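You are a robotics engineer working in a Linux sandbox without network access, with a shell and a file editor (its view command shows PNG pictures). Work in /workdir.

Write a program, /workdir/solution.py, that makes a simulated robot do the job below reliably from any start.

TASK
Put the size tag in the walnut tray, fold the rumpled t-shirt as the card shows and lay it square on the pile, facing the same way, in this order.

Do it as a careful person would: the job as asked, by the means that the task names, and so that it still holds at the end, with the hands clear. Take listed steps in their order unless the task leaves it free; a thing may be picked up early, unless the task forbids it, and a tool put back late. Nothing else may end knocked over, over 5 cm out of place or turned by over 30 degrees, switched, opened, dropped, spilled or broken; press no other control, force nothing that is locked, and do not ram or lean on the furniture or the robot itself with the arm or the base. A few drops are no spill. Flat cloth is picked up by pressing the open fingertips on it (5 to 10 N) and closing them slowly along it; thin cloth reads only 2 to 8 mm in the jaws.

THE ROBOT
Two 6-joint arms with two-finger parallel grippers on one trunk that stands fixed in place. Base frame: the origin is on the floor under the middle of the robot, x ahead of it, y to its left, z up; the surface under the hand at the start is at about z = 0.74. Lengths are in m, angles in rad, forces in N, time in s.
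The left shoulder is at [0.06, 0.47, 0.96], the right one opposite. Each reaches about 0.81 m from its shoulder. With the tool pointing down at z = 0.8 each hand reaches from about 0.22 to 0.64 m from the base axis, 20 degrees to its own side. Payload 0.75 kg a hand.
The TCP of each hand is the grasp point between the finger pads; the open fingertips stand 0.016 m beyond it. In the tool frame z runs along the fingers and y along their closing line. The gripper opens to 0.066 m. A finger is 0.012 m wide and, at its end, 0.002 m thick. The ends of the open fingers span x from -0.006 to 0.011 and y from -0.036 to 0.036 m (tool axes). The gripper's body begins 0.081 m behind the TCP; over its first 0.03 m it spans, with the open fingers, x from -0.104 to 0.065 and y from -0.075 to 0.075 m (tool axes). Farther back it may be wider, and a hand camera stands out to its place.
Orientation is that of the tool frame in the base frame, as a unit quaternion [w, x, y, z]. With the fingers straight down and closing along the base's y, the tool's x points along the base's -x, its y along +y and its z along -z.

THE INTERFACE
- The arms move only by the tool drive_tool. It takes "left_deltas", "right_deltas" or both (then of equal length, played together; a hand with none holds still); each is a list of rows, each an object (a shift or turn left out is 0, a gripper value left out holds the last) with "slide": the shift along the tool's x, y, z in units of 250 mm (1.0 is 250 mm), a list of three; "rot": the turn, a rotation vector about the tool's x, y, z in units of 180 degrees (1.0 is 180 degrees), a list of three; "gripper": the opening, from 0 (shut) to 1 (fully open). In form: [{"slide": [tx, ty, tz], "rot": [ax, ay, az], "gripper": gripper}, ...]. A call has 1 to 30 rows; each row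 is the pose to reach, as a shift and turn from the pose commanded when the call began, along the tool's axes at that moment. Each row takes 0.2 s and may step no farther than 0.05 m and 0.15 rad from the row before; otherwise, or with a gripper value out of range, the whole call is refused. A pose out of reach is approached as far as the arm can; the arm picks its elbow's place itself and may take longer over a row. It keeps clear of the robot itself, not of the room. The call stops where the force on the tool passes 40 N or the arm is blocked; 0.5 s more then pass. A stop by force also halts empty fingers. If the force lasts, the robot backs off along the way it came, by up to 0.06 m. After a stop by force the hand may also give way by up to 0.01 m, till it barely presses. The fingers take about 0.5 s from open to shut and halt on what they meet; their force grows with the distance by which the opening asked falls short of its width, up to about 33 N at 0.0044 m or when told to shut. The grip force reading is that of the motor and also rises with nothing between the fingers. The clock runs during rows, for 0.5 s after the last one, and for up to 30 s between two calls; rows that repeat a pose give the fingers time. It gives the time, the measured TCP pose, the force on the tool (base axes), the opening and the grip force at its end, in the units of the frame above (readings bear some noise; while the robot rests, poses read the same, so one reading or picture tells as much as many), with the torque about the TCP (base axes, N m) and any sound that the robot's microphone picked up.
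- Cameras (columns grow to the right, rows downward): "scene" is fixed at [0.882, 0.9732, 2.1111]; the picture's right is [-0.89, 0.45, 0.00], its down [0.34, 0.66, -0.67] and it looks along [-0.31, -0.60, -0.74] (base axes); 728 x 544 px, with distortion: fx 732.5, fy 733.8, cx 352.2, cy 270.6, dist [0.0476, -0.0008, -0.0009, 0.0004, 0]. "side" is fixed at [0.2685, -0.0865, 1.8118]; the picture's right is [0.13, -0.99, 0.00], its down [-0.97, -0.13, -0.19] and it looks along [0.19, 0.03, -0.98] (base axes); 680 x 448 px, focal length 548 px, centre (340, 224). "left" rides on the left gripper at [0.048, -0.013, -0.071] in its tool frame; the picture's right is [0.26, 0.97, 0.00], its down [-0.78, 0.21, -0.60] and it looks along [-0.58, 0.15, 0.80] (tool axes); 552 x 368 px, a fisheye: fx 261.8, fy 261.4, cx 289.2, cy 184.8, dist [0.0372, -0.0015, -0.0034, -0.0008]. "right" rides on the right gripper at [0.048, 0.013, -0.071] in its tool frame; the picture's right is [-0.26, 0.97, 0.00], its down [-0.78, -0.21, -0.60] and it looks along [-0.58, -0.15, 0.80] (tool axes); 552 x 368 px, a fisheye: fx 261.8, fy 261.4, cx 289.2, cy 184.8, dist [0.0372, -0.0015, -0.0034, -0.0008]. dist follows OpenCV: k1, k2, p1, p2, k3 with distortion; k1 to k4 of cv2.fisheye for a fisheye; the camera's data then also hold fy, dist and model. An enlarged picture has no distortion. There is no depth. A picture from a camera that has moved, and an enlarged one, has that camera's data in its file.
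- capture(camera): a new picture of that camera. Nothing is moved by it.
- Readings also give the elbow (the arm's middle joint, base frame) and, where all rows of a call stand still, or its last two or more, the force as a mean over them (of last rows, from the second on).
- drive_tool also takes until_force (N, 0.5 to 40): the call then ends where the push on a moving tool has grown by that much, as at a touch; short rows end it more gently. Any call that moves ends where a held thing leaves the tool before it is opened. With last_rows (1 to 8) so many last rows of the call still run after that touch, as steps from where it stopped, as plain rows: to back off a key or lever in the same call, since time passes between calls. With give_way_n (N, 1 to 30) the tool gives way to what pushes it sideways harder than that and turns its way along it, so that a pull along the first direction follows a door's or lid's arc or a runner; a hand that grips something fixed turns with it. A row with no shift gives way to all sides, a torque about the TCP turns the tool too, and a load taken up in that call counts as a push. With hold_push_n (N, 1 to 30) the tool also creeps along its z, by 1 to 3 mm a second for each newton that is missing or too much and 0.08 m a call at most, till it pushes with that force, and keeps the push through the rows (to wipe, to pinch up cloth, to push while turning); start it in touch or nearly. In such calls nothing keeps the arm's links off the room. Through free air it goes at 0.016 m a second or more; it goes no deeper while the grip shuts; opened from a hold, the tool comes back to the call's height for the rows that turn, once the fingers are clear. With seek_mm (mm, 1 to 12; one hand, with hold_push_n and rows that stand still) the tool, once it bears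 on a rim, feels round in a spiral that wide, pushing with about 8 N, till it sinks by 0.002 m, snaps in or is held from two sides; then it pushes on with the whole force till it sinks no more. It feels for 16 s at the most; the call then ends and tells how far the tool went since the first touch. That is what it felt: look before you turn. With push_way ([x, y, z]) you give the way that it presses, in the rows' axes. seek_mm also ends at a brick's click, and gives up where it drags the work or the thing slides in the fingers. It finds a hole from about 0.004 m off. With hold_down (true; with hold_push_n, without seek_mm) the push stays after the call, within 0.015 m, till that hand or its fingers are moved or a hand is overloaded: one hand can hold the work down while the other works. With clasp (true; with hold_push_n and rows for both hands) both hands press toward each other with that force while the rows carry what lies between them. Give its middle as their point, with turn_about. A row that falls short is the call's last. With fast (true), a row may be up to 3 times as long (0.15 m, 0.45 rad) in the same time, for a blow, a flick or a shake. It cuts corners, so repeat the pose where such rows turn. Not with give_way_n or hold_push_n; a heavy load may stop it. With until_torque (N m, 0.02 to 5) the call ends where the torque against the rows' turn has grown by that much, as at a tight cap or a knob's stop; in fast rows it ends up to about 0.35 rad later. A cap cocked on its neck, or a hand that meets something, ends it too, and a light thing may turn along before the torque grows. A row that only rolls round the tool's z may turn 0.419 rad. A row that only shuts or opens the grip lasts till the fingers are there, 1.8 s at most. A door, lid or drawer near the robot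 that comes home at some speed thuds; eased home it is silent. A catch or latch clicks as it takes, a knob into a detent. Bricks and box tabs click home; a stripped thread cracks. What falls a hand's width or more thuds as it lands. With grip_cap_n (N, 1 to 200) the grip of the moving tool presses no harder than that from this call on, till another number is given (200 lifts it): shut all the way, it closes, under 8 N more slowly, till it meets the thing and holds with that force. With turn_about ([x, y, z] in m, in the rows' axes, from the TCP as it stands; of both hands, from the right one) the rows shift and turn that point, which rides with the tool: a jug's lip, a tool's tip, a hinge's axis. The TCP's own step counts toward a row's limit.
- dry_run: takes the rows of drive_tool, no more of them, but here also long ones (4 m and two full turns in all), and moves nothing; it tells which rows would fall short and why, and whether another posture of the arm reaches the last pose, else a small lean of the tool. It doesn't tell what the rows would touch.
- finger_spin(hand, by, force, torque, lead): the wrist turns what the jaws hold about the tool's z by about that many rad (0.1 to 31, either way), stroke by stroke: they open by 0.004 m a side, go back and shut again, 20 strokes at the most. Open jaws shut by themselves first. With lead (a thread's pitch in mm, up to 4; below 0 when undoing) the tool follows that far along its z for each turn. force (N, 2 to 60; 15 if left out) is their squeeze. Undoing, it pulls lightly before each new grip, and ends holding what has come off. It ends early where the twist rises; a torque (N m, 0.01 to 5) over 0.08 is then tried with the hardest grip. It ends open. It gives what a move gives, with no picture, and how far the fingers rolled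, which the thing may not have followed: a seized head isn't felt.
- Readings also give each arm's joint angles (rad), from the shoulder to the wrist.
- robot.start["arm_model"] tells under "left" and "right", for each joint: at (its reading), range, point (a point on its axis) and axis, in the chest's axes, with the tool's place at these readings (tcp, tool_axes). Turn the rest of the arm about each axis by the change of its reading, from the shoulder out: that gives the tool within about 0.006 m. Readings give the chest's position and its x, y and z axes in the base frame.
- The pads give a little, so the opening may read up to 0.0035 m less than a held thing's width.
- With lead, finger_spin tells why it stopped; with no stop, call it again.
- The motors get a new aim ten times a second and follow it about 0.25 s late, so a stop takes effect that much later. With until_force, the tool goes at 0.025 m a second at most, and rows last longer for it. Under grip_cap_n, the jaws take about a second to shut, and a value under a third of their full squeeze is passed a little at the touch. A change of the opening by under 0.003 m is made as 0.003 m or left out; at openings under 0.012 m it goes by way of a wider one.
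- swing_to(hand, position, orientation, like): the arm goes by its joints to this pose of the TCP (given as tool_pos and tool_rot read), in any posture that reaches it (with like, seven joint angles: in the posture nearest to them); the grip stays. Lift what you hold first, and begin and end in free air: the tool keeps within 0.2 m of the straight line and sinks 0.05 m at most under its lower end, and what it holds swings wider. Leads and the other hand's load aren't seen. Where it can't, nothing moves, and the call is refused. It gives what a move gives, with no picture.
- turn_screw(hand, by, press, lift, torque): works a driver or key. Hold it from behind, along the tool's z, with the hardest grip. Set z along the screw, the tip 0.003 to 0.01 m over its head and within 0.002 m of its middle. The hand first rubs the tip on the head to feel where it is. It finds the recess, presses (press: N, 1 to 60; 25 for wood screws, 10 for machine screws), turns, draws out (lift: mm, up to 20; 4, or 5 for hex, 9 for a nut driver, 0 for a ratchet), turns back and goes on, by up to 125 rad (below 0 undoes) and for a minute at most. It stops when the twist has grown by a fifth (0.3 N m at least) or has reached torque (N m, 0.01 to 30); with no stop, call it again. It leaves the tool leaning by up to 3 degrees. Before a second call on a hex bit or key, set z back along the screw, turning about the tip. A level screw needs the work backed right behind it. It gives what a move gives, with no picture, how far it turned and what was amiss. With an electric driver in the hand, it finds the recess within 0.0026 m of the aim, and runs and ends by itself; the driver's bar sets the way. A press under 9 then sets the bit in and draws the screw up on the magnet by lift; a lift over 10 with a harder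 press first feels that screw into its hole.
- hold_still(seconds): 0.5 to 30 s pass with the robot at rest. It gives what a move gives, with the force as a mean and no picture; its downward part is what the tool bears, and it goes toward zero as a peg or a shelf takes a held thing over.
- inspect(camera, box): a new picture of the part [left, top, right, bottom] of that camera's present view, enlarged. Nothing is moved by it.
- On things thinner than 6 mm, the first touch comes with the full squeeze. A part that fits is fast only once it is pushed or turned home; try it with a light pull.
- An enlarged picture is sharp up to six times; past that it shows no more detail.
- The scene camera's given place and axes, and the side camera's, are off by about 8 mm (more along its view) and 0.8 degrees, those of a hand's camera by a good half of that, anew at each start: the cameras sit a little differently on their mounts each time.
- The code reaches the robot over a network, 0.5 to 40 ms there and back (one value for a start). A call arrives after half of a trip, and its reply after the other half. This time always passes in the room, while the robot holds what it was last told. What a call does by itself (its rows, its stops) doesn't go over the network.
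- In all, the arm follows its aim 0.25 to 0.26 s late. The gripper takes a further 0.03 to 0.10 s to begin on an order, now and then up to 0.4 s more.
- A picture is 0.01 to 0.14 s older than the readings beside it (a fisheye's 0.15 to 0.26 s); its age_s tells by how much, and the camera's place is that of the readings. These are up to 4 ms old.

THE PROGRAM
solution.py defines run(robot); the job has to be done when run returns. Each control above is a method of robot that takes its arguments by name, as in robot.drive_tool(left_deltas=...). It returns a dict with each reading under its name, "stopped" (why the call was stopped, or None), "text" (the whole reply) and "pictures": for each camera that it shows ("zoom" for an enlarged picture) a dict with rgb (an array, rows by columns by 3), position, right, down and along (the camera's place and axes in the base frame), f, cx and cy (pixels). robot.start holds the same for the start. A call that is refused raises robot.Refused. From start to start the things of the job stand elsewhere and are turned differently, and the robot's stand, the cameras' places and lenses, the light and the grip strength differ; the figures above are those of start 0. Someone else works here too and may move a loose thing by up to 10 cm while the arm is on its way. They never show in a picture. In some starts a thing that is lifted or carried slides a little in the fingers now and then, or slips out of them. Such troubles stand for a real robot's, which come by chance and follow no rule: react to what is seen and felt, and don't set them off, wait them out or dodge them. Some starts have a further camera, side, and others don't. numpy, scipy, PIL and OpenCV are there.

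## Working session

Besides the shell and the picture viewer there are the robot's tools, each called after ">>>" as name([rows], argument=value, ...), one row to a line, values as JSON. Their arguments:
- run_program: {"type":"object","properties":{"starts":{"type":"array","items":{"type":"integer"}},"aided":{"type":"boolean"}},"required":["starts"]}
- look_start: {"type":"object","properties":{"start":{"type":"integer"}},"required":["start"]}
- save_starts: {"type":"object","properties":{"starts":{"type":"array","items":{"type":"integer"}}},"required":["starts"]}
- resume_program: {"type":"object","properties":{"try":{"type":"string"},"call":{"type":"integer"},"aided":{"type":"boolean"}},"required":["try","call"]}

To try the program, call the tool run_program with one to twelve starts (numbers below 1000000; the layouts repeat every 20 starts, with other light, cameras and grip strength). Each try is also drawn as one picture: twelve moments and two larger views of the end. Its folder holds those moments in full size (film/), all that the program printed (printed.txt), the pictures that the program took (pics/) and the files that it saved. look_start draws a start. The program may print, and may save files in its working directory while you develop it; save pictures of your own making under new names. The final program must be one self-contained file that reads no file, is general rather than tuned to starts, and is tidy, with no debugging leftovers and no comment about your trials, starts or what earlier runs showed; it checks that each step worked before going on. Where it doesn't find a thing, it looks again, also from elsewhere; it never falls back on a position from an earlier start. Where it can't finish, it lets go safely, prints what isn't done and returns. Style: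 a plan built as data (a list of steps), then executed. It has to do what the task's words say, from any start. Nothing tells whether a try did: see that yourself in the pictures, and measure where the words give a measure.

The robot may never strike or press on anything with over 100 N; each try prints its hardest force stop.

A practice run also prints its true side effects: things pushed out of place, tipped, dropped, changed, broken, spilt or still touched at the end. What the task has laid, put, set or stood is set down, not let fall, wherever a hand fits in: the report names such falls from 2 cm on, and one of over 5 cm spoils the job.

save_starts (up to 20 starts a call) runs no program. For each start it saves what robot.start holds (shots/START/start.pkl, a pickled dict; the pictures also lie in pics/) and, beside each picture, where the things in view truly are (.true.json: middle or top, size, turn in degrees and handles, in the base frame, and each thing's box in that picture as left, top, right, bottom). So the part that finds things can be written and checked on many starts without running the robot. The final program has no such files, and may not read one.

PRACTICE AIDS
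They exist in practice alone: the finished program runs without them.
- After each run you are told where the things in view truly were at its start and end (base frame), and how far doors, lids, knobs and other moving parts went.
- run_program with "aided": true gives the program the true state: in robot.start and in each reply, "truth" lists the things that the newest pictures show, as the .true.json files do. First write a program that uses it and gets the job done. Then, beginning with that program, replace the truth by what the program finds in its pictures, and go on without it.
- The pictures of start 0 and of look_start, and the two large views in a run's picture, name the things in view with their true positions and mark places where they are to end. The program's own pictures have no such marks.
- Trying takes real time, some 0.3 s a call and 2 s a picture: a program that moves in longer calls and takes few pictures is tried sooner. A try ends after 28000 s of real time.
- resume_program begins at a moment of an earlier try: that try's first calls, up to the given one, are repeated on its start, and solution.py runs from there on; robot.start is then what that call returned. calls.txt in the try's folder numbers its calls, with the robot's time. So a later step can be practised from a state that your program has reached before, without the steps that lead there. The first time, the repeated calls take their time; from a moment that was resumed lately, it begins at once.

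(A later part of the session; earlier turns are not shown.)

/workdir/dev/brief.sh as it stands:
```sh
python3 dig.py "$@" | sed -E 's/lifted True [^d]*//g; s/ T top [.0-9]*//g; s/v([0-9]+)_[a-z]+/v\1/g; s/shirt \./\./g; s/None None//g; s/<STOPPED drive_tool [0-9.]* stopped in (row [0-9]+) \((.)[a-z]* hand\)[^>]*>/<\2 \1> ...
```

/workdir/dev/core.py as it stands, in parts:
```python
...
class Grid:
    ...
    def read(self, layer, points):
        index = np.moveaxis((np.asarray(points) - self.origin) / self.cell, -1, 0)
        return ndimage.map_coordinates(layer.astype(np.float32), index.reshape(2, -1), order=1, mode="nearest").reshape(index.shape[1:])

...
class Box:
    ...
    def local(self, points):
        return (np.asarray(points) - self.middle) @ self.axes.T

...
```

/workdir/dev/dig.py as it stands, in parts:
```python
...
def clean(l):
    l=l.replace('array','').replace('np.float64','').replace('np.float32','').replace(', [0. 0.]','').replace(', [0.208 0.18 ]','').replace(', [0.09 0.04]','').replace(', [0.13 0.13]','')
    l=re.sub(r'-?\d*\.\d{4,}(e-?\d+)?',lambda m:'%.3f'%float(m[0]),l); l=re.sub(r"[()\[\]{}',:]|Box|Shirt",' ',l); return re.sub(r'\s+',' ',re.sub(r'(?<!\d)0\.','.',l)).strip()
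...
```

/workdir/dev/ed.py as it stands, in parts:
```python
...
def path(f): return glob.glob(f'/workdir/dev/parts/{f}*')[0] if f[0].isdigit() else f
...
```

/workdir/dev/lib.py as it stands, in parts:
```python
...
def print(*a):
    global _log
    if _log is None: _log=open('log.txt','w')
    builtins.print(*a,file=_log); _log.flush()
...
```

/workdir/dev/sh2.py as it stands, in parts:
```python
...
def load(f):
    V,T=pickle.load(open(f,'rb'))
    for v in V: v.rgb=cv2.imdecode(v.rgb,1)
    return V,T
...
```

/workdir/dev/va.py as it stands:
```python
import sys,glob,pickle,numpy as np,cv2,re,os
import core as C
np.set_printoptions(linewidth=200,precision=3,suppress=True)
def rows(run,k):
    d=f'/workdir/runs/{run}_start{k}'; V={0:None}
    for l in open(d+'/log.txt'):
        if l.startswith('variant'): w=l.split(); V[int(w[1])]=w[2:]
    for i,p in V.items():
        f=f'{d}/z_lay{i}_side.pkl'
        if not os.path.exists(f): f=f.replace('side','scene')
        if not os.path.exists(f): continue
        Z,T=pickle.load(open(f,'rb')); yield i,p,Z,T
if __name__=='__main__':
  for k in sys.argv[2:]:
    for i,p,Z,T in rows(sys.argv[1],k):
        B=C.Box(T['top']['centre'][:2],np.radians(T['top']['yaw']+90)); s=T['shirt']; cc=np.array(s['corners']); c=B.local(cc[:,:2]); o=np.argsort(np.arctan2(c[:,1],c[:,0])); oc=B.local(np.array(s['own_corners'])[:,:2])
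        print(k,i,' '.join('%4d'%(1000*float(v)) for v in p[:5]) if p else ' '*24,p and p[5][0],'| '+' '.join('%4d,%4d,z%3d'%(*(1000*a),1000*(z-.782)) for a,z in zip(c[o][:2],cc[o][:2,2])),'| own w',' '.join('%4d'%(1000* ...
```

View /workdir/v/a.png

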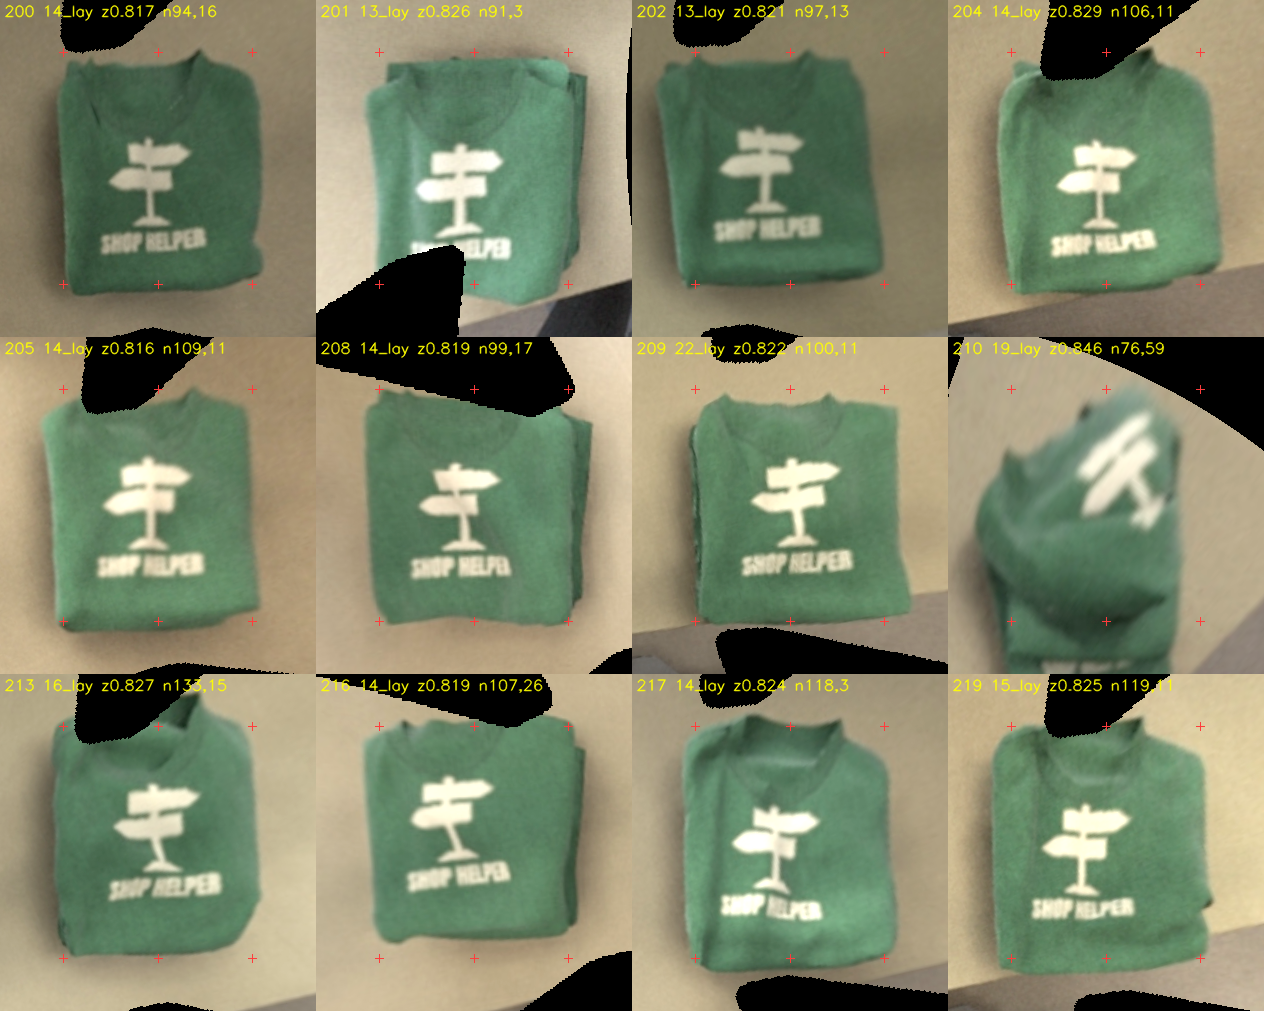

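```bash
cd /workdir/dev; awk '/^step lay/{p=1} /^step tray/{p=0} p' /workdir/runs/029_start210/log.txt | cut -c1-520; echo; awk '/^step side/{n++; if(n==1)p=1} /^step spread/{p=0} p' /workdir/runs/029_start209/log.txt | cut -c1-520
```

```text
step lay 350.4
see shirt Shirt(0.94 0.06 Box([0.3761 0.0141], -90.9, [0. 0.]) (array([-0.2034, -0.0731,  0.0019]), [0, -22, 3, 1, -1])) v14_lay | truth own [[0.558, 0.022, 0.742], [0.319, 0.005, 0.742], [0.398, 0.105, 0.742], [0.622, 0.09, 0.754]] neck [0.387, 0.015, 0.752] top 0.777 corners [[0.283, 0.199, 0.762], [0.309, 0.006, 0.755], [0.569, 0.024, 0.742], [0.554, 0.207, 0.748]]
poses {'left': array([ 0.4642,  0.2097,  0.757 , -1.5788, -0.0019, -0.24  ]), 'right': array([0.4662, 0.0452, 0.757 , 1.4081, 0.0713, 0.4342])}
press {'left': (array([ 0.0031, -0.0021,  0.0024]), 0.0044, [0.6, 0.9, 12.4]), 'right': (array([0.0026, 0.0021, 0.0035]), 0.0055, [-6.4, -7.3, 11.1])}
pinch 368.3 {'left': (0.0039, array([ 0.0026, -0.0038,  0.0024])), 'right': (0.0065, array([0.0028, 0.0044, 0.0036]))}
again {'left': array([ 0.4642,  0.2097,  0.757 , -1.5788, -0.0019, -0.24  ])}
press {'left': (array([ 0.0009, -0.0019,  0.0021]), 0.0041, [-6.5, 4.6, 11.5])}
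pinch 378.4 {'left': (0.0081, array([ 0.004 , -0.0029,  0.0022]))}
along -0.0962 -0.0164 {'left': Spot(place=array([0.4642, 0.2059]), ridge=-1.5503514414873503, least=0.004, retreat=0.0), 'right': Spot(place=array([0.4674, 0.0519]), ridge=-1.5503514414873503, least=0.0047, retreat=0.016)} [array([0.4682, 0.2068]), array([0.4691, 0.0496])]
  STOPPED drive_tool 381.2 stopped in row 6 (left hand): the held thing left the tool; the commanded pose is now the measured one
lifted False [0.0, 0.0065]
draped True [0.0, 0.0057] {'left': array([ 0.0029, -0.0003, -0.004 ,  0.002 ,  0.2554, -0.1642]), 'right': array([-0.0011,  0.0022,  0.0007, -0.0058, -0.1832,  0.2965])}
see laid Shirt(0.77 0.11 Box([ 0.5692 -0.1409], -4.9, [0. 0.]) (array([-0.2273, -0.4805,  0.0329]), [-32, -7, -56, -126, -180])) [ 0.0572 -0.0059] -29.303765127666967 0.05225448565339062 v15_lay | truth own [[0.527, -0.156, 0.802], [0.536, -0.225, 0.787], [0.555, -0.117, 0.782], [0.487, -0.131, 0.805]] neck [0.559, -0.157, 0.795] top 0.846 corners [[0.388, -0.142, 0.81], [0.527, -0.244, 0.803], [0.559, -0.065, 0.795], [0.365, -0.081, 0.836]] [0.464, -0.143, 0.771] yaw -136.0 tilt 0
result lay False
PRINT Trying to fold the other side in and lay the shirt square on the pile: the shirt is not to be seen.
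step pile 425.1
push right Box([ 0.4239 -0.1   ], -34.2, [0.208 0.18 ]) [(4, array([ 0.5536, -0.3643, -0.324 ]))] goal Box([ 0.544 -0.369], -10.0, [0.208 0.18 ]) [ 0.3851  0.005   0.7636 -1.2171  0.0416 -0.1126] [ 0.4853 -0.2699  0.7641 -0.944   0.2463 -0.3402] 9
skim 19
skim -1
skim 0
skim 9
skim 1
skim 2
skim 3
pushed [-0.0066 -0.0002 -0.0034 -0.0011 -0.0273 -0.0142] [5.7, 5.4, -3.8]
see pile Box([ 0.5507 -0.3545], -13.1, [0.208 0.18 ]) 0.78 v20_pile | truth [0.6, -0.379, 0.771] yaw -114.0 tilt 0 [0.567, -0.367, 0.75] yaw -105.0 tilt 0
result pile True

step side 132.6
poses {'left': array([ 0.5557,  0.1002,  0.7569, -0.038 ,  0.1999, -0.0076]), 'right': array([0.4028, 0.0944, 0.7564, 0.3156, 0.6084, 0.1986])}
press {'left': (array([ 0.003 , -0.0002,  0.0043]), 0.0063, [-10.6, 8.2, 11.4]), 'right': (array([0.0041, 0.0038, 0.0059]), 0.0079, [-4.0, -10.3, 12.5])}
pinch 145.6 {'left': (0.0059, array([ 0.0031, -0.0028,  0.0043])), 'right': (0.0066, array([0.0048, 0.0045, 0.0062]))}
  note 147.6 ['right hand out of reach, approached as far as the arm can: row 5 (row 5: the arm would meet the other arm; short by 0.025 m and 0.035 rad)']
lifted False [0.0053, 0.0059]
PRINT Trying to fold one side and sleeve in: the cloth could not be lifted.
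see shirt Shirt(0.79 0.65 None None) v07_side | truth own [[0.339, -0.062, 0.742], [0.394, 0.098, 0.741], [0.504, 0.139, 0.741], [0.451, -0.146, 0.742]] neck [0.382, 0.076, 0.745] top 0.788 corners [[0.339, -0.062, 0.742], [0.559, -0.093, 0.752], [0.565, 0.152, 0.748], [0.348, 0.106, 0.745]]
result side False
```

```bash
cd /workdir/dev; for k in 210 213; do awk '/^step pass/{p=1} /^step clear/{p=0} p' /workdir/runs/029_start$k/log.txt | cut -c1-330; echo; done; bash brief.sh 029 spread 209 216 219
```

```text
step pass 17.2
spot Box([ 0.37 -0.04], 0.0, [0.09 0.04])
tag score 0.66
see hover Box([ 0.5227 -0.3625], 84.2, [0.09 0.04]) v01_survey | truth [0.53, -0.365, 0.791] yaw -96.0 tilt 0
took right 0.039 [-0.0008  0.0001 -0.0015  0.0037 -0.0004  0.0157]
put right 0.039 [ 0.0009  0.0006  0.0016 -0.0044  0.0073  0.0086] [0.7, 0.1, 4.9]
tag score 0.64
tag score 0.65
see tag Box([ 0.374  -0.0365], 0.5, [0.09 0.04]) v02_pass | truth [0.382, -0.04, 0.749] yaw -1.0 tilt 0
result pass True
step stow 59.3
tag score 0.63
see hover Box([ 0.378  -0.0375], -0.0, [0.09 0.04]) v02_pass | truth [0.382, -0.04, 0.749] yaw -1.0 tilt 0
PRINT Trying to put the size tag in the tray: the size tag was missed.
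see tray Box([0.3923 0.2459], 10.8, [0.13 0.13]) v03_stow | truth [0.402, 0.24, 0.751] yaw -79.0 tilt 0 [0.361, 0.04, 0.749] yaw -1.0 tilt 0
tag score 0.38
see tray Box([0.3923 0.2455], 11.0, [0.13 0.13]) v04_stow | truth [0.402, 0.24, 0.751] yaw -79.0 tilt 0 [0.361, 0.04, 0.749] yaw -1.0 tilt 0
tag score 0.38
tag score 0.44
tag score 0.45
see tag Box([0.3513 0.0468], -1.7, [0.09 0.04]) v04_stow | truth [0.361, 0.04, 0.749] yaw -1.0 tilt 0
result stow False
step stow 95.9
tag score 0.64
see hover Box([0.3534 0.046 ], 0.5, [0.09 0.04]) v04_stow | truth [0.361, 0.04, 0.749] yaw -1.0 tilt 0
took left 0.039 [ 0.0007  0.0017 -0.003   0.0067  0.0036  0.0008]
put left 0.039 [ 0.     -0.0007 -0.0008  0.005   0.0101 -0.0085] [0.0, -0.1, 3.5]
see tray Box([0.3838 0.2456], 10.9, [0.13 0.13]) v05_stow | truth [0.392, 0.239, 0.751] yaw -79.0 tilt 0 [0.39, 0.24, 0.754] yaw -79.0 tilt 0
tag score 0.77
tag score 0.77
see tag Box([0.3831 0.2455], -78.8, [0.09 0.04]) v05_stow | truth [0.39, 0.24, 0.754] yaw -79.0 tilt 0
result stow True

step pass 17.3
spot Box([ 0.28 -0.08], 0.0, [0.09 0.04])
tag score 0.64
see hover Box([ 0.3979 -0.3739], -66.9, [0.09 0.04]) v01_survey | truth [0.394, -0.37, 0.791] yaw -67.0 tilt 0
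took right 0.0389 [ 0.0011  0.0014 -0.0013 -0.0032  0.0063  0.0104]
put right 0.0389 [ 0.0018  0.0022 -0.0002 -0.0029  0.0088  0.0073] [0.6, 0.3, 9.4]
tag score 0.65
tag score 0.63
see tag Box([ 0.2839 -0.0775], 0.5, [0.09 0.04]) v02_pass | truth [0.276, -0.075, 0.749] yaw 0.0 tilt 0
result pass True
step stow 60.4
tag score 0.65
see hover Box([ 0.2794 -0.0725], -0.0, [0.09 0.04]) v02_pass | truth [0.276, -0.075, 0.749] yaw 0.0 tilt 0
PRINT Trying to put the size tag in the tray: the size tag was missed.
see tray Box([0.3472 0.3369], -59.1, [0.13 0.13]) v03_stow | truth [0.341, 0.335, 0.751] yaw -58.0 tilt 0 [0.278, -0.137, 0.749] yaw 0.0 tilt 0
tag score 0.38
see tray Box([0.3468 0.3368], -59.6, [0.13 0.13]) v04_stow | truth [0.341, 0.335, 0.751] yaw -58.0 tilt 0 [0.278, -0.137, 0.749] yaw 0.0 tilt 0
tag score 0.38
tag score 0.55
tag score 0.58
see tag Box([ 0.2854 -0.1396], -1.3, [0.09 0.04]) v04_stow | truth [0.278, -0.137, 0.749] yaw 0.0 tilt 0
result stow False
step pass 97.1
spot Box([ 0.28 -0.08], 0.0, [0.09 0.04])
tag score 0.55
see hover Box([ 0.285  -0.1388], -0.5, [0.09 0.04]) v04_stow | truth [0.278, -0.137, 0.749] yaw 0.0 tilt 0
took right 0.0389 [-0.     -0.0012 -0.0005 -0.0023  0.007   0.011 ]
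put right 0.0389 [ 0.     -0.0005  0.0013 -0.0009  0.0107  0.0114] [0.1, -1.3, 10.2]
tag score 0.64
tag score 0.63
see tag Box([ 0.2796 -0.0799], 0.4, [0.09 0.04]) v05_pass | truth [0.273, -0.078, 0.749] yaw 1.0 tilt 0
result pass True
step stow 123.1
tag score 0.61
see hover Box([ 0.2776 -0.0756], 1.0, [0.09 0.04]) v05_pass | truth [0.273, -0.078, 0.749] yaw 1.0 tilt 0
took left 0.0389 [ 0.0007 -0.0011 -0.0007  0.0001  0.0053 -0.0023]
put left 0.0389 [ 0.0007 -0.0023 -0.0002 -0.0031  0.0017 -0.0151] [1.5, -0.3, 2.9]
see tray Box([0.347  0.3368], -59.5, [0.13 0.13]) v06_stow | truth [0.341, 0.335, 0.751] yaw -58.0 tilt 0 [0.341, 0.336, 0.754] yaw -60.0 tilt 0
tag score 0.84
tag score 0.85
see tag Box([0.3485 0.3372], -59.8, [0.09 0.04]) v06_stow | truth [0.341, 0.336, 0.754] yaw -60.0 tilt 0
result stow True

029_start209 
 spread@76 .17 .05  v04 p2.6/4.0 drive_tool 98.8 stopped in row 19 (right hand): the force on the tool passed its limit at 40 N (the readings are> d!2.3/3.6 .94 .08 .351 -.033 -175.0 -.375 .151 .002 -7 -4 -9 -21 -35 v05 OK 
 spread@158 p4.6/3.0 drive_tool 180.0 stopped in row 19 (right hand): the force on the tool passed its limit at 40 N (the readings ar> <r row 4> d!4.3/2.6 .21 .10  v08 FAIL 
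 spread@196 p2.3/3.0 d2.0/3.0 .28 .14  v09 FAIL 
 spread@223 p2.3/3.6 d2.3/3.3 .34 .59  v10 FAIL 
 spread@245 p3.3/3.6 d3.0/3.3 .77 .32 .475 -.142 -116.7 -.329 -.759 .024 -26 8 3 -5 -12 v11 FAIL 
 spread@276 p4.6/3.0 d4.0/2.6 .94 .06 .302 -.012 -171.7 -.406 .023 .006 -7 -3 -1 -7 -19 v12 FAIL 
 spread@317 p3.0/4.3 d3.0/3.6 .95 .05 .287 .001 -177.8 -.416 .079 .001 -10 -5 -4 -11 -18 v13 OK
029_start216 
 spread@97 .17 .05  v05 p3.8/5.1 d3.2/4.6 .93 .02 .339 -.070 -167.1 -.317 .077 .002 -12 -9 -27 -29 -34 v06 FAIL 
 spread@137 p3.8/3.8 d3.5/3.5 .94 .08 .197 .014 176.9 -.418 .046 .001 -7 -15 -14 -20 -33 v07 OK
029_start219 
 spread@98 .19 .07  v05 p2.5/7.4 d2.3/3.5 .94 .04 .375 -.088 -165.8 -.34 .239 .003 -6 -1 -9 -24 -235 v06 FAIL 
 spread@137 p3.7/3.2 d2.8/2.1 .93 .06 .285 .005 175.8 -.415 -.028 .001 -10 -24 -36 -46 -54 v07 OK
```

```bash
cd /workdir/dev; python3 - <<'E'
import pickle,glob,numpy as np,core as C
np.set_printoptions(precision=0,suppress=True,linewidth=200)
for d in sorted(glob.glob('/workdir/runs/029_start*')):
    for n in ('laid','end'):
        try: Z,T=pickle.load(open(f'{d}/z_{n}_side.pkl','rb'))
        except Exception as e: print(d,n,'none'); continue
        s,t,b=T['shirt'],T['top'],T['bottom']
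        B=C.Box(t['centre'][:2],np.radians(t['yaw']+90))
        if d.endswith('200') and n=='end': print(s,t)
        print(d[-3:],n,'c',B.local(np.array(s['centre'][:2]))*1e3,'neck',B.local(np.array(s['neck'][:2]))*1e3,'corners',(B.local(np.array(s['corners'])[:,:2])*1e3).ravel(),'z',s['top_z'],'bot',B.local(np.array(b['centre'][:2]))*1e3,b['yaw']-t['yaw'])
E
cat vz.py; grep -n "" /workdir/runs/029_start209/calls.txt | sed -n '/14[5-9]\.[0-9]/p' | cut -c1-400 | head
```

```text
200 laid c [-14.  -2.] neck [94. 16.] corners [-100.  -94.  103.  -78.  107.   86. -121.   81.] z 0.817 bot [12. -9.] 0.0
{'name': 'rumpled green t-shirt', 'centre': [0.488, -0.41, 0.792], 'corners': [[0.356, -0.38, 0.792], [0.445, -0.529, 0.8], [0.625, -0.431, 0.784], [0.562, -0.281, 0.789]], 'top_z': 0.817, 'own_corners': [[0.578, -0.35, 0.783], [0.57, -0.375, 0.783], [0.498, -0.374, 0.783], [0.527, -0.453, 0.791]], 'lies_open': 0.28, 'neck': [0.579, -0.35, 0.797]} {'name': 'folded green t-shirt', 'centre': [0.497, -0.403, 0.771], 'size': [0.189, 0.229, 0.021], 'yaw': -66.0, 'tilt': 0, 'foot_top_z': [0.761, 0.782]}
200 end c [-11.  -3.] neck [96. 15.] corners [-119.   78.  -99.  -94.  106.  -78.  109.   85.] z 0.817 bot [-1. -2.] 1.0
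201 laid c [-14.  -3.] neck [91.  3.] corners [-108.  -84.  106.  -80.  105.   84. -115.   78.] z 0.826 bot [10. -9.] -1.0
201 end c [-12.  -5.] neck [93. -1.] corners [-114.   76. -109.  -85.  107.  -84.  107.   79.] z 0.825 bot [10. -1.] -1.0
202 laid c [-8.  1.] neck [97. 13.] corners [-105.  -94.  102.  -84.  108.   92. -113.   85.] z 0.821 bot [ 12. -11.] -1.0
202 end c [-9. -2.] neck [97.  9.] corners [-114.   83. -105.  -97.  103.  -88.  107.   89.] z 0.819 bot [14.  4.] 1.0
204 laid c [-4. -5.] neck [106.  11.] corners [ -94.  -97.  111.  -88.  113.   82. -113.   81.] z 0.829 bot [ 17. -12.] -1.0
204 end c [  2. -11.] neck [113.   6.] corners [-109.   74.  -90. -103.  115.  -94.  118.   76.] z 0.827 bot [9. 4.] 2.0
205 laid c [-7.  2.] neck [109.  11.] corners [ -96.  -91.  111.  -76.   90.  105. -107.   90.] z 0.816 bot [11. -9.] -1.0
205 end c [-5. -1.] neck [110.   7.] corners [ -94.  -95.  114.  -78.   92.  102. -106.   86.] z 0.816 bot [ 5. -0.] 0.0
208 laid c [-10.   7.] neck [99. 17.] corners [-110.  -87.   96.  -78.  112.   97. -113.   83.] z 0.819 bot [13. -9.] -1.0
208 end c [-8. -0.] neck [101.   8.] corners [-111.  -91.  101.  -83.  117.   89. -110.   79.] z 0.818 bot [7. 4.] 0.0
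209 laid c [-11.  -6.] neck [100.  11.] corners [-103.  -91.   90.  -94.   90.   87. -106.   84.] z 0.822 bot [ 10. -11.] 0.0
209 end c [ -7. -11.] neck [104.   5.] corners [-102.  -95.   93. -102.   94.   80. -101.   81.] z 0.821 bot [ 8. -5.] 0.0
210 laid c [-4. 15.] neck [76. 59.] corners [ -54.  -54.  116.  -25.   10.  123. -113.  -28.] z 0.846 bot [-43.   1.] 9.0
210 end c [-3. 15.] neck [77. 57.] corners [-114.  -27.  104.  -38.  119.   13.    4.  120.] z 0.845 bot [-35.  -2.] 9.0
213 laid c [8. 4.] neck [133.  15.] corners [-103.  -70.  113.  -87.  104.   97. -115.   76.] z 0.827 bot [11. -8.] -1.0
213 end c [8. 1.] neck [135.  11.] corners [-115.   71. -103.  -73.  113.  -91.  105.   93.] z 0.827 bot [14.  4.] -2.0
216 laid c [1. 3.] neck [107.  26.] corners [ -83.  -89.  103.  -96.   88.  110. -108.   82.] z 0.819 bot [ 9. -9.] -1.0
216 end c [2. 1.] neck [108.  24.] corners [-107.   81.  -82.  -91.  107.  -95.   87.  106.] z 0.818 bot [13.  3.] 1.0
217 laid c [-11.   2.] neck [118.   3.] corners [-109.  -81.   83.  -91.   97.   94. -112.   87.] z 0.824 bot [ 10. -10.] -2.0
217 end c [-10.  -3.] neck [119.   1.] corners [ -98.  -94.   87.  -94.   99.   92. -113.   83.] z 0.823 bot [ 9. -2.] 1.0
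219 laid c [-8.  2.] neck [119.  11.] corners [-106.  -89.   82. -100.  100.   94. -120.   92.] z 0.825 bot [ 11. -10.] -1.0
219 end c [-5. -2.] neck [122.   6.] corners [-118.   87. -103.  -95.   84. -104.  102.   90.] z 0.823 bot [ 0. -3.] -1.0
from va import *
from sh2 import montage
ims=[];lab=[]
for a in sys.argv[4:]:
    k,*names=a.split(':')
    for n in names:
        f=f'/workdir/runs/{sys.argv[1]}_start{k}/z_{n}.pkl'
        if not os.path.exists(f): continue
        Z,T=pickle.load(open(f,'rb')); im=cv2.imdecode(Z['rgb'],1); s=int(sys.argv[3]); H,W=im.shape[:2]; c=0.12
        im=cv2.resize(im[int(c*H):int((1-c)*H),int(c*W):int((1-c)*W)],(s,s),interpolation=cv2.INTER_AREA); ims.append(np.uint8(255*(im/255/max(np.percentile(im,98)/255,0.5)).clip(0,1)**0.8)); lab.append(k+' '+n)
montage(ims,int(sys.argv[2]),'/workdir/v/a.png',lab)
98:98 145.6 s drive_tool
99:99 147.6 s drive_tool
100:100 149.3 s drive_tool
```

```bash
cd /workdir/dev; python3 - <<'E'
import glob,re,numpy as np,core as C
from dig import clean
np.set_printoptions(precision=0,suppress=True,linewidth=200)
for d in sorted(glob.glob('/workdir/runs/029_start*')):
    L=open(d+'/log.txt').read().split('\n'); i=[k for k,l in enumerate(L) if l.startswith('step lay')][0]
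    pile=[l for l in L[:i] if l.startswith('see pile')][-1]
    print(d[-3:],'pile',clean(pile.split('| truth')[0])[9:40],'T',clean(pile.split('| truth')[1])[:28])
    for l in L[i:]:
        if l.startswith('see shirt'): print('    ',clean(l.split('| truth')[0])[10:],'neck',re.search(r'neck (\[.*?\])',l)[1])
        if l.startswith('poses'): print('    ',clean(l))
        if l.startswith('pinch'): print('    ',re.findall(r"'(\w)\w+': \(([\d.]+),",l),end='')
        if l.startswith('along'): print(' ',l[:22])
        if l.startswith('draped'): print('    ',clean(l))
        if l.startswith('see laid'): print('    ',clean(l.split('| truth')[0])[:150]); break
E
```

```text
200 pile .405 -.118 -14.9 .96 v11_fetch T .411 -.118 .771 yaw -106.0 t
     .94 .04 .352 .019 -88.5 -.207 .033 .002 6 18 24 20 19 v12_lay neck [0.354, 0.016, 0.747]
     poses left .436 .209 .757 -1.517 .019 -.359 right .438 .050 .757 1.548 .009 .400
     [('l', '0.0063'), ('r', '0.0066')]  along -0.0908 -0.0173 
     draped True .005 .005 left -.007 -.007 -.006 -.015 .341 -.096 right -.001 -.004 -.002 -.010 -.246 .206
     see laid .96 .02 .493 -.127 -13.4 narrow -.013 .012 -1.555 .010 v13_lay
201 pile .407 -.113 -14.0 .96 v10_fetch T .413 -.117 .771 yaw -105.0 t
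     .94 .04 .353 .020 -90.7 -.202 -.041 .001 14 15 18 14 11 v11_lay neck [0.352, 0.016, 0.747]
     poses left .442 .211 .757 -1.605 -.011 -.320 right .443 .051 .757 1.542 .011 .400
     [('l', '0.0067'), ('r', '0.0048')]  along -0.0886 -0.0182 
     draped True .005 .004 left -.002 -.007 .001 -.009 .415 -.106 right -.004 .004 .002 .008 -.235 .226
     see laid .95 .02 .495 -.127 -14.0 narrow -.012 .007 -.009 .012 v12_lay
202 pile .399 -.11 -9.2 .96 v10_fetch T .4 -.12 .771 yaw -101.0 tilt
     .94 .06 .352 .029 -89.6 -.205 -.034 .002 5 22 16 14 11 v11_lay neck [0.353, 0.014, 0.747]
     poses left .437 .226 .757 -1.581 -.002 -.24 right .441 .061 .757 1.554 .007 .440
     [('l', '0.0061'), ('r', '0.0068')]  along -0.0914 -0.0188 
     draped True .005 .005 left .008 .001 -.002 .004 .417 -.060 right -.007 .007 .005 .015 -.237 .247
     see laid .95 .03 .499 -.115 -9.3 narrow -.001 .011 .017 .011 v12_lay
204 pile .408 -.112 -9.9 .96 v11_fetch T .416 -.115 .771 yaw -101.0 t
     .94 .04 .377 .023 -89.0 -.196 -.020 .002 30 25 30 27 23 v12_lay neck [0.381, 0.002, 0.749]
     poses left .462 .208 .757 -1.587 -.005 -.32 right .464 .054 .757 1.319 .110 .426
     [('l', '0.0063'), ('r', '0.0061')]  along -0.0802 -0.0206 
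     draped True .004 .005 left .002 -.004 -.000 .001 .476 -.085 right -.002 .002 .003 -.000 -.235 .198
     see laid .95 .03 .500 -.119 -7.8 narrow -.008 .005 -2.104 .016 v13_lay
205 pile .411 -.112 -14.4 .96 v11_fetch T .416 -.114 .771 yaw -105.0 t
     .94 .07 .350 .029 -90.9 -.211 -.066 .002 7 10 0 -6 -10 v12_lay neck [0.355, 0.018, 0.745]
     poses left .438 .233 .757 -1.566 .001 -.2 right .440 .06 .757 1.454 .051 .437
     [('l', '0.004'), ('r', '0.0068')]  along -0.0975 -0.0188 
     draped True .004 .005 left -.002 -.003 -.002 -.005 .347 -.087 right -.001 .002 .003 .003 -.175 .208
     see laid .95 .03 .514 -.128 -14.0 narrow .005 .009 -.368 .013 v13_lay
208 pile .404 -.114 -14.0 .96 v11_fetch T .409 -.116 .771 yaw -105.0 t
     .95 .04 .359 .025 -86.7 -.205 -.018 .004 7 14 16 15 16 v12_lay neck [0.361, 0.019, 0.746]
     poses left .435 .221 .757 -1.492 .019 -.239 right .445 .059 .757 1.548 .011 .480
     [('l', '0.0048'), ('r', '0.0064')]  along -0.0941 -0.0153 
     draped True .004 .006 left .002 -.002 -.004 .001 .406 -.097 right -.002 .005 .007 .005 -.237 .228
     see laid .94 .04 .506 -.126 -12.4 narrow .002 .010 -1.637 .010 v13_lay
209 pile .394 -.119 -7.3 .96 v19_fetch T .4 -.119 .771 yaw -98.0 tilt
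     .95 .04 .388 .029 -84.6 -.206 -.031 .002 4 12 9 9 7 v20_lay neck [0.395, 0.027, 0.747]
     poses left .456 .230 .757 -1.449 .015 -.119 right .471 .067 .757 1.323 .138 .543
     [('l', '0.0059'), ('r', '0.005')]  along -0.0966 -0.0168 
     draped True .004 .005 left -.003 -.004 -.005 -.017 .351 -.046 right -.002 -.003 -.004 -.007 -.255 .154
     see laid .94 .03 .494 -.125 -6.0 narrow .000 .005 -1.317 .009 v21_lay
210 pile .424 -.1 -34.2 .96 v13_fetch T .433 -.105 .771 yaw -125.0 t
     .94 .06 .376 .014 -90.9 -.203 -.073 .002 0 -22 3 1 -1 v14_lay neck [0.387, 0.015, 0.752]
     poses left .464 .210 .757 -1.579 -.002 -.24 right .466 .045 .757 1.408 .071 .434
     [('l', '0.0039'), ('r', '0.0065')]     [('l', '0.0081')]  along -0.0962 -0.0164 
     draped True .0 .006 left .003 -.000 -.004 .002 .255 -.164 right -.001 .002 .001 -.006 -.183 .296
     see laid .77 .11 .569 -.141 -4.9 -.227 -.480 .033 -32 -7 -56 -126 -180 .057 -.006 -29.304 .052 v15_lay
213 pile .401 -.111 -13.8 .96 v13_fetch T .397 -.11 .771 yaw -104.0 ti
     .92 .05 .367 .037 -84.7 -.203 .039 .002 12 35 23 18 9 v14_lay neck [0.368, 0.0, 0.757]
     poses left .440 .224 .757 -1.483 .025 -.279 right .449 .071 .757 1.453 .061 .516
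     [('l', '0.0042'), ('r', '0.0076')]  along -0.0837 -0.0178 
     draped True .004 .006 left .001 -.001 -.004 -.003 .466 -.106 right .000 .000 .004 -.001 -.291 .232
     see laid .93 .05 .506 -.126 -10.5 narrow .006 .004 -3.234 .032 v15_lay
216 pile .399 -.109 -13.7 .95 v11_fetch T .39 -.115 .771 yaw -104.0 ti
     .95 .05 .36 .031 -85.1 -.214 -.023 .004 3 1 -3 -4 -8 v12_lay neck [0.351, 0.024, 0.745]
     poses left .429 .239 .756 -1.461 .009 -.080 right .445 .067 .757 1.556 .008 .520
     [('l', '0.0043'), ('r', '0.0043')]     [('r', '0.0059')]  along -0.1011 -0.0241 
     draped True .004 .005 left .001 -.002 -.004 .004 .404 -.098 right -.003 .002 .006 .007 -.286 .211
     see laid .95 .03 .515 -.110 -6.6 narrow .014 .013 -7.090 .012 v13_lay
217 pile .396 -.107 -13.3 .96 v11_fetch T .402 -.11 .771 yaw -104.0 ti
     .95 .03 .364 .026 -87.5 -.214 -.064 .002 5 21 4 -3 -9 v12_lay neck [0.367, 0.004, 0.745]
     poses left .440 .234 .757 -1.460 .013 -.119 right .451 .062 .757 1.442 .062 .476
     [('l', '0.0036'), ('r', '0.0065')]     [('l', '0.004')]  along -0.0965 -0.0204 
     draped True .004 .005 left .002 . -.004 .001 .347 -.076 right -.002 .002 .002 .007 -.234 .187
     see laid .95 .03 .490 -.124 -17.7 narrow -.004 .015 4.379 .016 v13_lay
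219 pile .405 -.126 -11.2 .96 v12_fetch T .409 -.13 .771 yaw -102.0 ti
     .93 .04 .388 .031 -84.0 -.215 -.040 .004 -1 20 6 -2 -10 v13_lay neck [0.391, 0.009, 0.742]
     poses left .453 .237 .756 -1.435 . -. right .473 .067 .756 1.525 .035 .759
     [('l', '0.0035'), ('r', '0.0071')]     [('l', '0.0035')]     [('l', '0.0071')]  along -0.0974 -0.0184 
     draped True .004 .005 left .000 -.002 -.006 -.006 .289 -.050 right -.002 .001 .004 -.000 -.243 .174
     see laid .95 .02 .502 -.131 -12.8 narrow -.004 .016 1.637 .017 v14_lay
```

```bash
cd /workdir/dev; python3 vz.py 029 4 330 200:end_scene 201:end_scene 202:end_scene 204:end_scene 205:end_scene 208:end_scene 209:end_scene 213:end_scene 216:end_scene 217:end_scene 219:end_scene 210:end_scene; cp /workdir/v/a.png /workdir/v/b.png;  python3 vz.py 029 4 330 200:end_side 201:end_side 202:end_side 204:end_side 205:end_side 208:end_side 209:end_side 213:end_side 216:end_side 217:end_side 219:end_side 210:end_side
```

```text
(no output)
```

View /workdir/v/b.png

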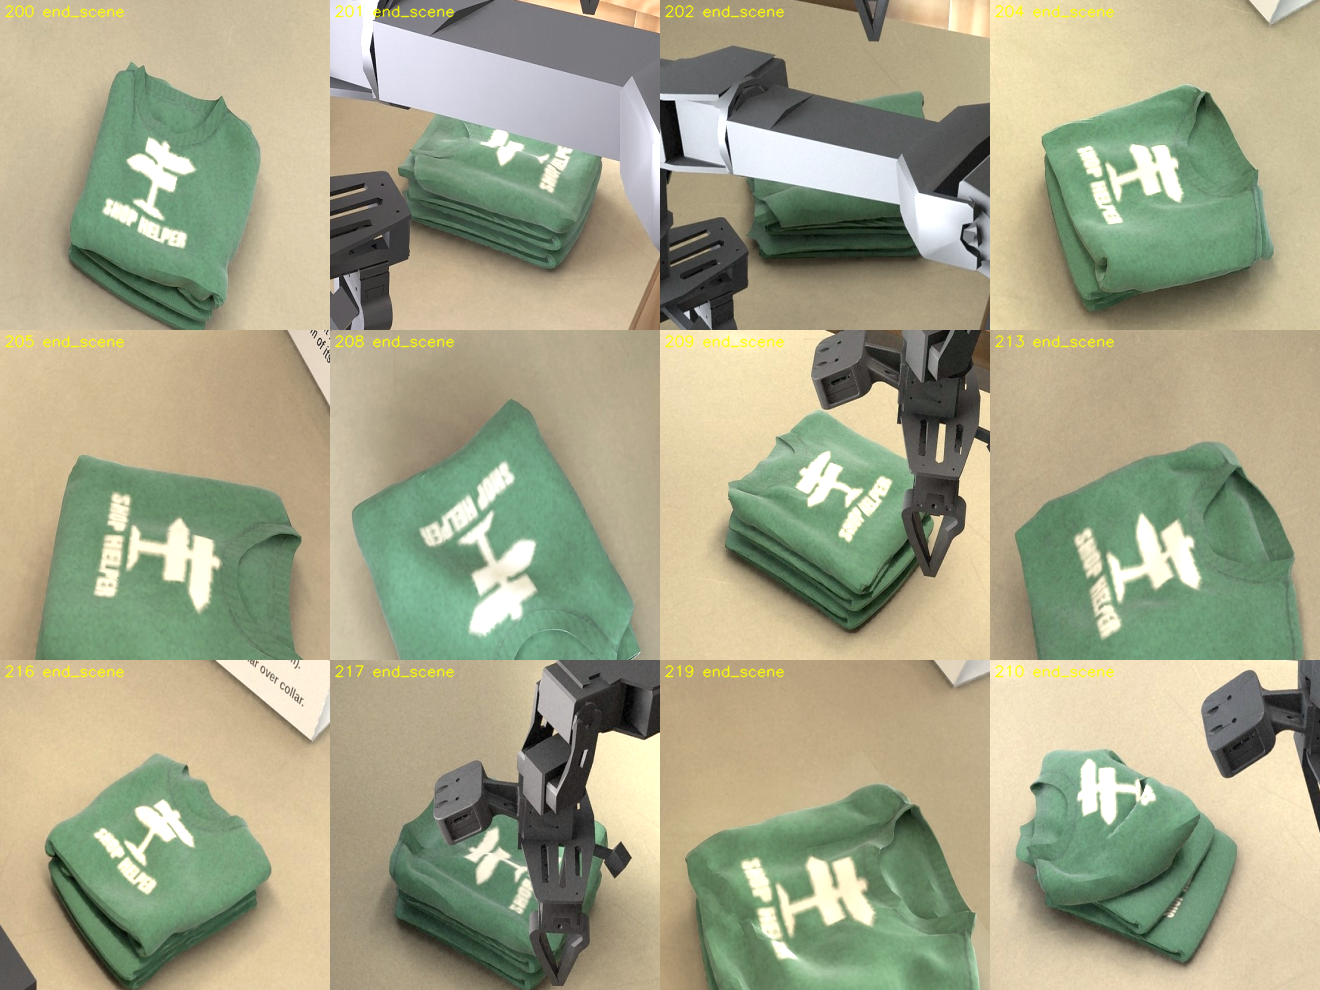

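View /workdir/v/a.png

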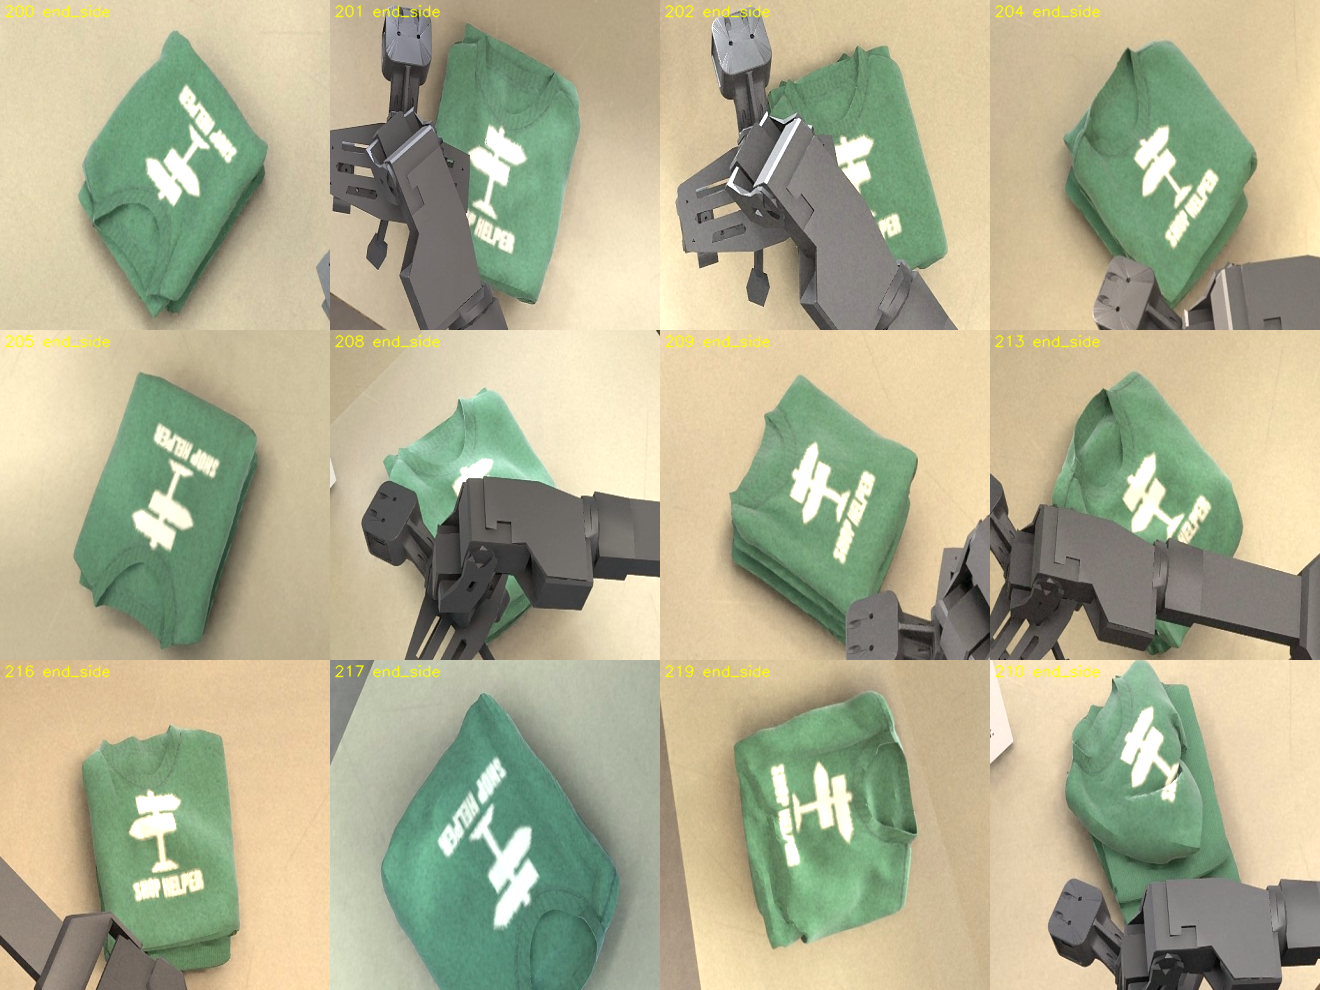

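```bash
cd /workdir/dev; python3 - <<'E'
import pickle,glob,os
for f in sorted(glob.glob('/workdir/runs/029_start210/v*.pkl')):
    V,T=pickle.load(open(f,'rb')); print(os.path.basename(f),[(n,T[n]['centre'],T[n]['yaw'],T[n].get('tilt')) for n in ('top','bottom') if n in T])
E
awk '/^step fetch/{p=1} /^step lay/{p=0} p' /workdir/runs/029_start210/log.txt | cut -c1-330; ls /workdir/runs/029_start210/film; grep -l "left the tool" /workdir/runs/0*/log.txt | tr '\n' ' '; grep -h "left the tool" /workdir/runs/0*/log.txt | cut -c1-90
```

```text
v01_survey.pkl [('top', [0.553, -0.374, 0.771], -101.0, 0), ('bottom', [0.563, -0.377, 0.75], -103.0, 0)]
v02_pass.pkl [('top', [0.553, -0.374, 0.771], -101.0, 0), ('bottom', [0.563, -0.377, 0.75], -103.0, 0)]
v03_stow.pkl [('top', [0.553, -0.374, 0.771], -101.0, 0), ('bottom', [0.563, -0.377, 0.75], -103.0, 0)]
v04_stow.pkl [('top', [0.553, -0.374, 0.771], -101.0, 0), ('bottom', [0.563, -0.377, 0.75], -103.0, 0)]
v05_stow.pkl [('top', [0.553, -0.374, 0.771], -101.0, 0), ('bottom', [0.563, -0.377, 0.75], -103.0, 0)]
v06_clear.pkl [('top', [0.553, -0.374, 0.771], -101.0, 0), ('bottom', [0.563, -0.377, 0.75], -103.0, 0)]
v07_spread.pkl [('top', [0.553, -0.374, 0.771], -101.0, 0), ('bottom', [0.563, -0.377, 0.75], -103.0, 0)]
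v08_spread.pkl [('top', [0.553, -0.374, 0.771], -101.0, 0), ('bottom', [0.563, -0.377, 0.75], -103.0, 0)]
v09_hem.pkl [('top', [0.553, -0.374, 0.771], -101.0, 0), ('bottom', [0.563, -0.377, 0.75], -103.0, 0)]
v10_side.pkl [('top', [0.553, -0.374, 0.771], -101.0, 0), ('bottom', [0.563, -0.377, 0.75], -103.0, 0)]
v11_fetch.pkl [('top', [0.553, -0.374, 0.771], -101.0, 0), ('bottom', [0.563, -0.377, 0.75], -103.0, 0)]
v12_fetch.pkl [('top', [0.575, -0.3, 0.771], -110.0, 0), ('bottom', [0.581, -0.309, 0.75], -111.0, 0)]
v13_fetch.pkl [('top', [0.433, -0.105, 0.771], -125.0, 0), ('bottom', [0.435, -0.111, 0.75], -127.0, 0)]
v14_lay.pkl [('top', [0.433, -0.105, 0.771], -125.0, 0), ('bottom', [0.435, -0.111, 0.75], -127.0, 0)]
v15_lay.pkl [('top', [0.464, -0.143, 0.771], -136.0, 0), ('bottom', [0.435, -0.111, 0.75], -127.0, 0)]
v16_lay.pkl [('top', [0.464, -0.143, 0.771], -136.0, 0), ('bottom', [0.435, -0.111, 0.75], -127.0, 0)]
v17_lay.pkl [('top', [0.464, -0.143, 0.771], -136.0, 0), ('bottom', [0.435, -0.111, 0.75], -127.0, 0)]
v18_lay.pkl [('top', [0.464, -0.143, 0.771], -136.0, 0), ('bottom', [0.435, -0.111, 0.75], -127.0, 0)]
v19_lay.pkl [('top', [0.464, -0.143, 0.771], -136.0, 0), ('bottom', [0.435, -0.111, 0.75], -127.0, 0)]
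v20_pile.pkl [('top', [0.6, -0.379, 0.771], -114.0, 0), ('bottom', [0.567, -0.367, 0.75], -105.0, 0)]
v21_tray.pkl [('top', [0.6, -0.379, 0.771], -114.0, 0), ('bottom', [0.567, -0.367, 0.75], -105.0, 0)]
v22_tray.pkl [('top', [0.6, -0.379, 0.771], -114.0, 0), ('bottom', [0.567, -0.367, 0.75], -105.0, 0)]
v23_park.pkl [('top', [0.6, -0.379, 0.771], -114.0, 0), ('bottom', [0.567, -0.367, 0.75], -105.0, 0)]
step fetch 300.5
see pile Box([ 0.544 -0.369], -10.0, [0.208 0.18 ]) 0.96 v11_fetch | truth [0.553, -0.374, 0.771] yaw -101.0 tilt 0 [0.563, -0.377, 0.75] yaw -103.0 tilt 0
push right Box([ 0.544 -0.369], -10.0, [0.208 0.18 ]) [(1, array([ 0.5628, -0.3017, -0.37  ])), (5, array([ 0.4055, -0.1156, -0.2484]))] goal Box([ 0.405 -0.116], -17.2, [0.208 0.18 ]) [ 0.5268 -0.4667  0.7639  1.3968  0.0346  0.197 ] [ 0.5269 -0.3941  0.7639  1.2008  0.0723  0.1865] 6
skim 19
skim 9
skim 8
skim 6
skim 6
skim 4
skim 3
pushed [-0.0006 -0.0033 -0.0033 -0.0174 -0.0042  0.009 ] [6.0, -2.3, 2.7]
see pile Box([ 0.5651 -0.2959], -18.8, [0.208 0.18 ]) 0.96 v12_fetch | truth [0.575, -0.3, 0.771] yaw -110.0 tilt 0 [0.581, -0.309, 0.75] yaw -111.0 tilt 0
result fetch False
step fetch 328.0
push right Box([ 0.5651 -0.2959], -18.8, [0.208 0.18 ]) [(5, array([ 0.4072, -0.1141, -0.3   ]))] goal Box([ 0.405 -0.116], -17.2, [0.208 0.18 ]) [ 0.6446 -0.3936  0.763   2.2532 -0.      0.    ] [ 0.4915 -0.212   0.7639  2.2816 -0.1305  0.1516] 1
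skim 4
skim 11
skim 18
skim 4
skim 2
skim 6
skim 9
pushed [-0.0016 -0.0021  0.0015 -0.0051 -0.0165 -0.006 ] [8.8, 4.2, -3.0]
see pile Box([ 0.4239 -0.1   ], -34.2, [0.208 0.18 ]) 0.96 v13_fetch | truth [0.433, -0.105, 0.771] yaw -125.0 tilt 0 [0.435, -0.111, 0.75] yaw -127.0 tilt 0
result fetch True
00_0s.png
01_40s.png
02_63s.png
03_86s.png
04_119s.png
05_144s.png
06_179s.png
07_215s.png
08_271s.png
09_342s.png
10_401s.png
11_474s.png
/workdir/runs/021_start28/log.txt /workdir/runs/022_start7/log.txt /workdir/runs/023_start103/log.txt /workdir/runs/023_start114/log.txt /workdir/runs/025_start128/log.txt /workdir/runs/025_start139/log.txt /workdir/runs/026_start148/log.txt /workdir/runs/026_start157/log.txt /workdir/runs/029_start210/log.txt   STOPPED drive_tool 75.2 stopped in row 21 (right hand): the held thing left the tool; th
  STOPPED drive_tool 73.1 stopped in row 4 (right hand): the held thing left the tool; the
  STOPPED drive_tool 144.3 stopped in row 4 (left hand): the held thing left the tool; the
  STOPPED drive_tool 230.3 stopped in row 4 (right hand): the held thing left the tool; th
  STOPPED drive_tool 40.8 stopped in row 12 (right hand): the held thing left the tool; th
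  STOPPED drive_tool 38.1 stopped in row 9 (right hand): the held thing left the tool; the
  STOPPED drive_tool 46.1 stopped in row 6 (right hand): the held thing left the tool; the
  STOPPED drive_tool 272.9 stopped in row 15 (right hand): the held thing left the tool; t
  STOPPED drive_tool 377.0 stopped in row 4 (left hand): the held thing left the tool; the
  STOPPED drive_tool 381.2 stopped in row 6 (left hand): the held thing left the tool; the
```

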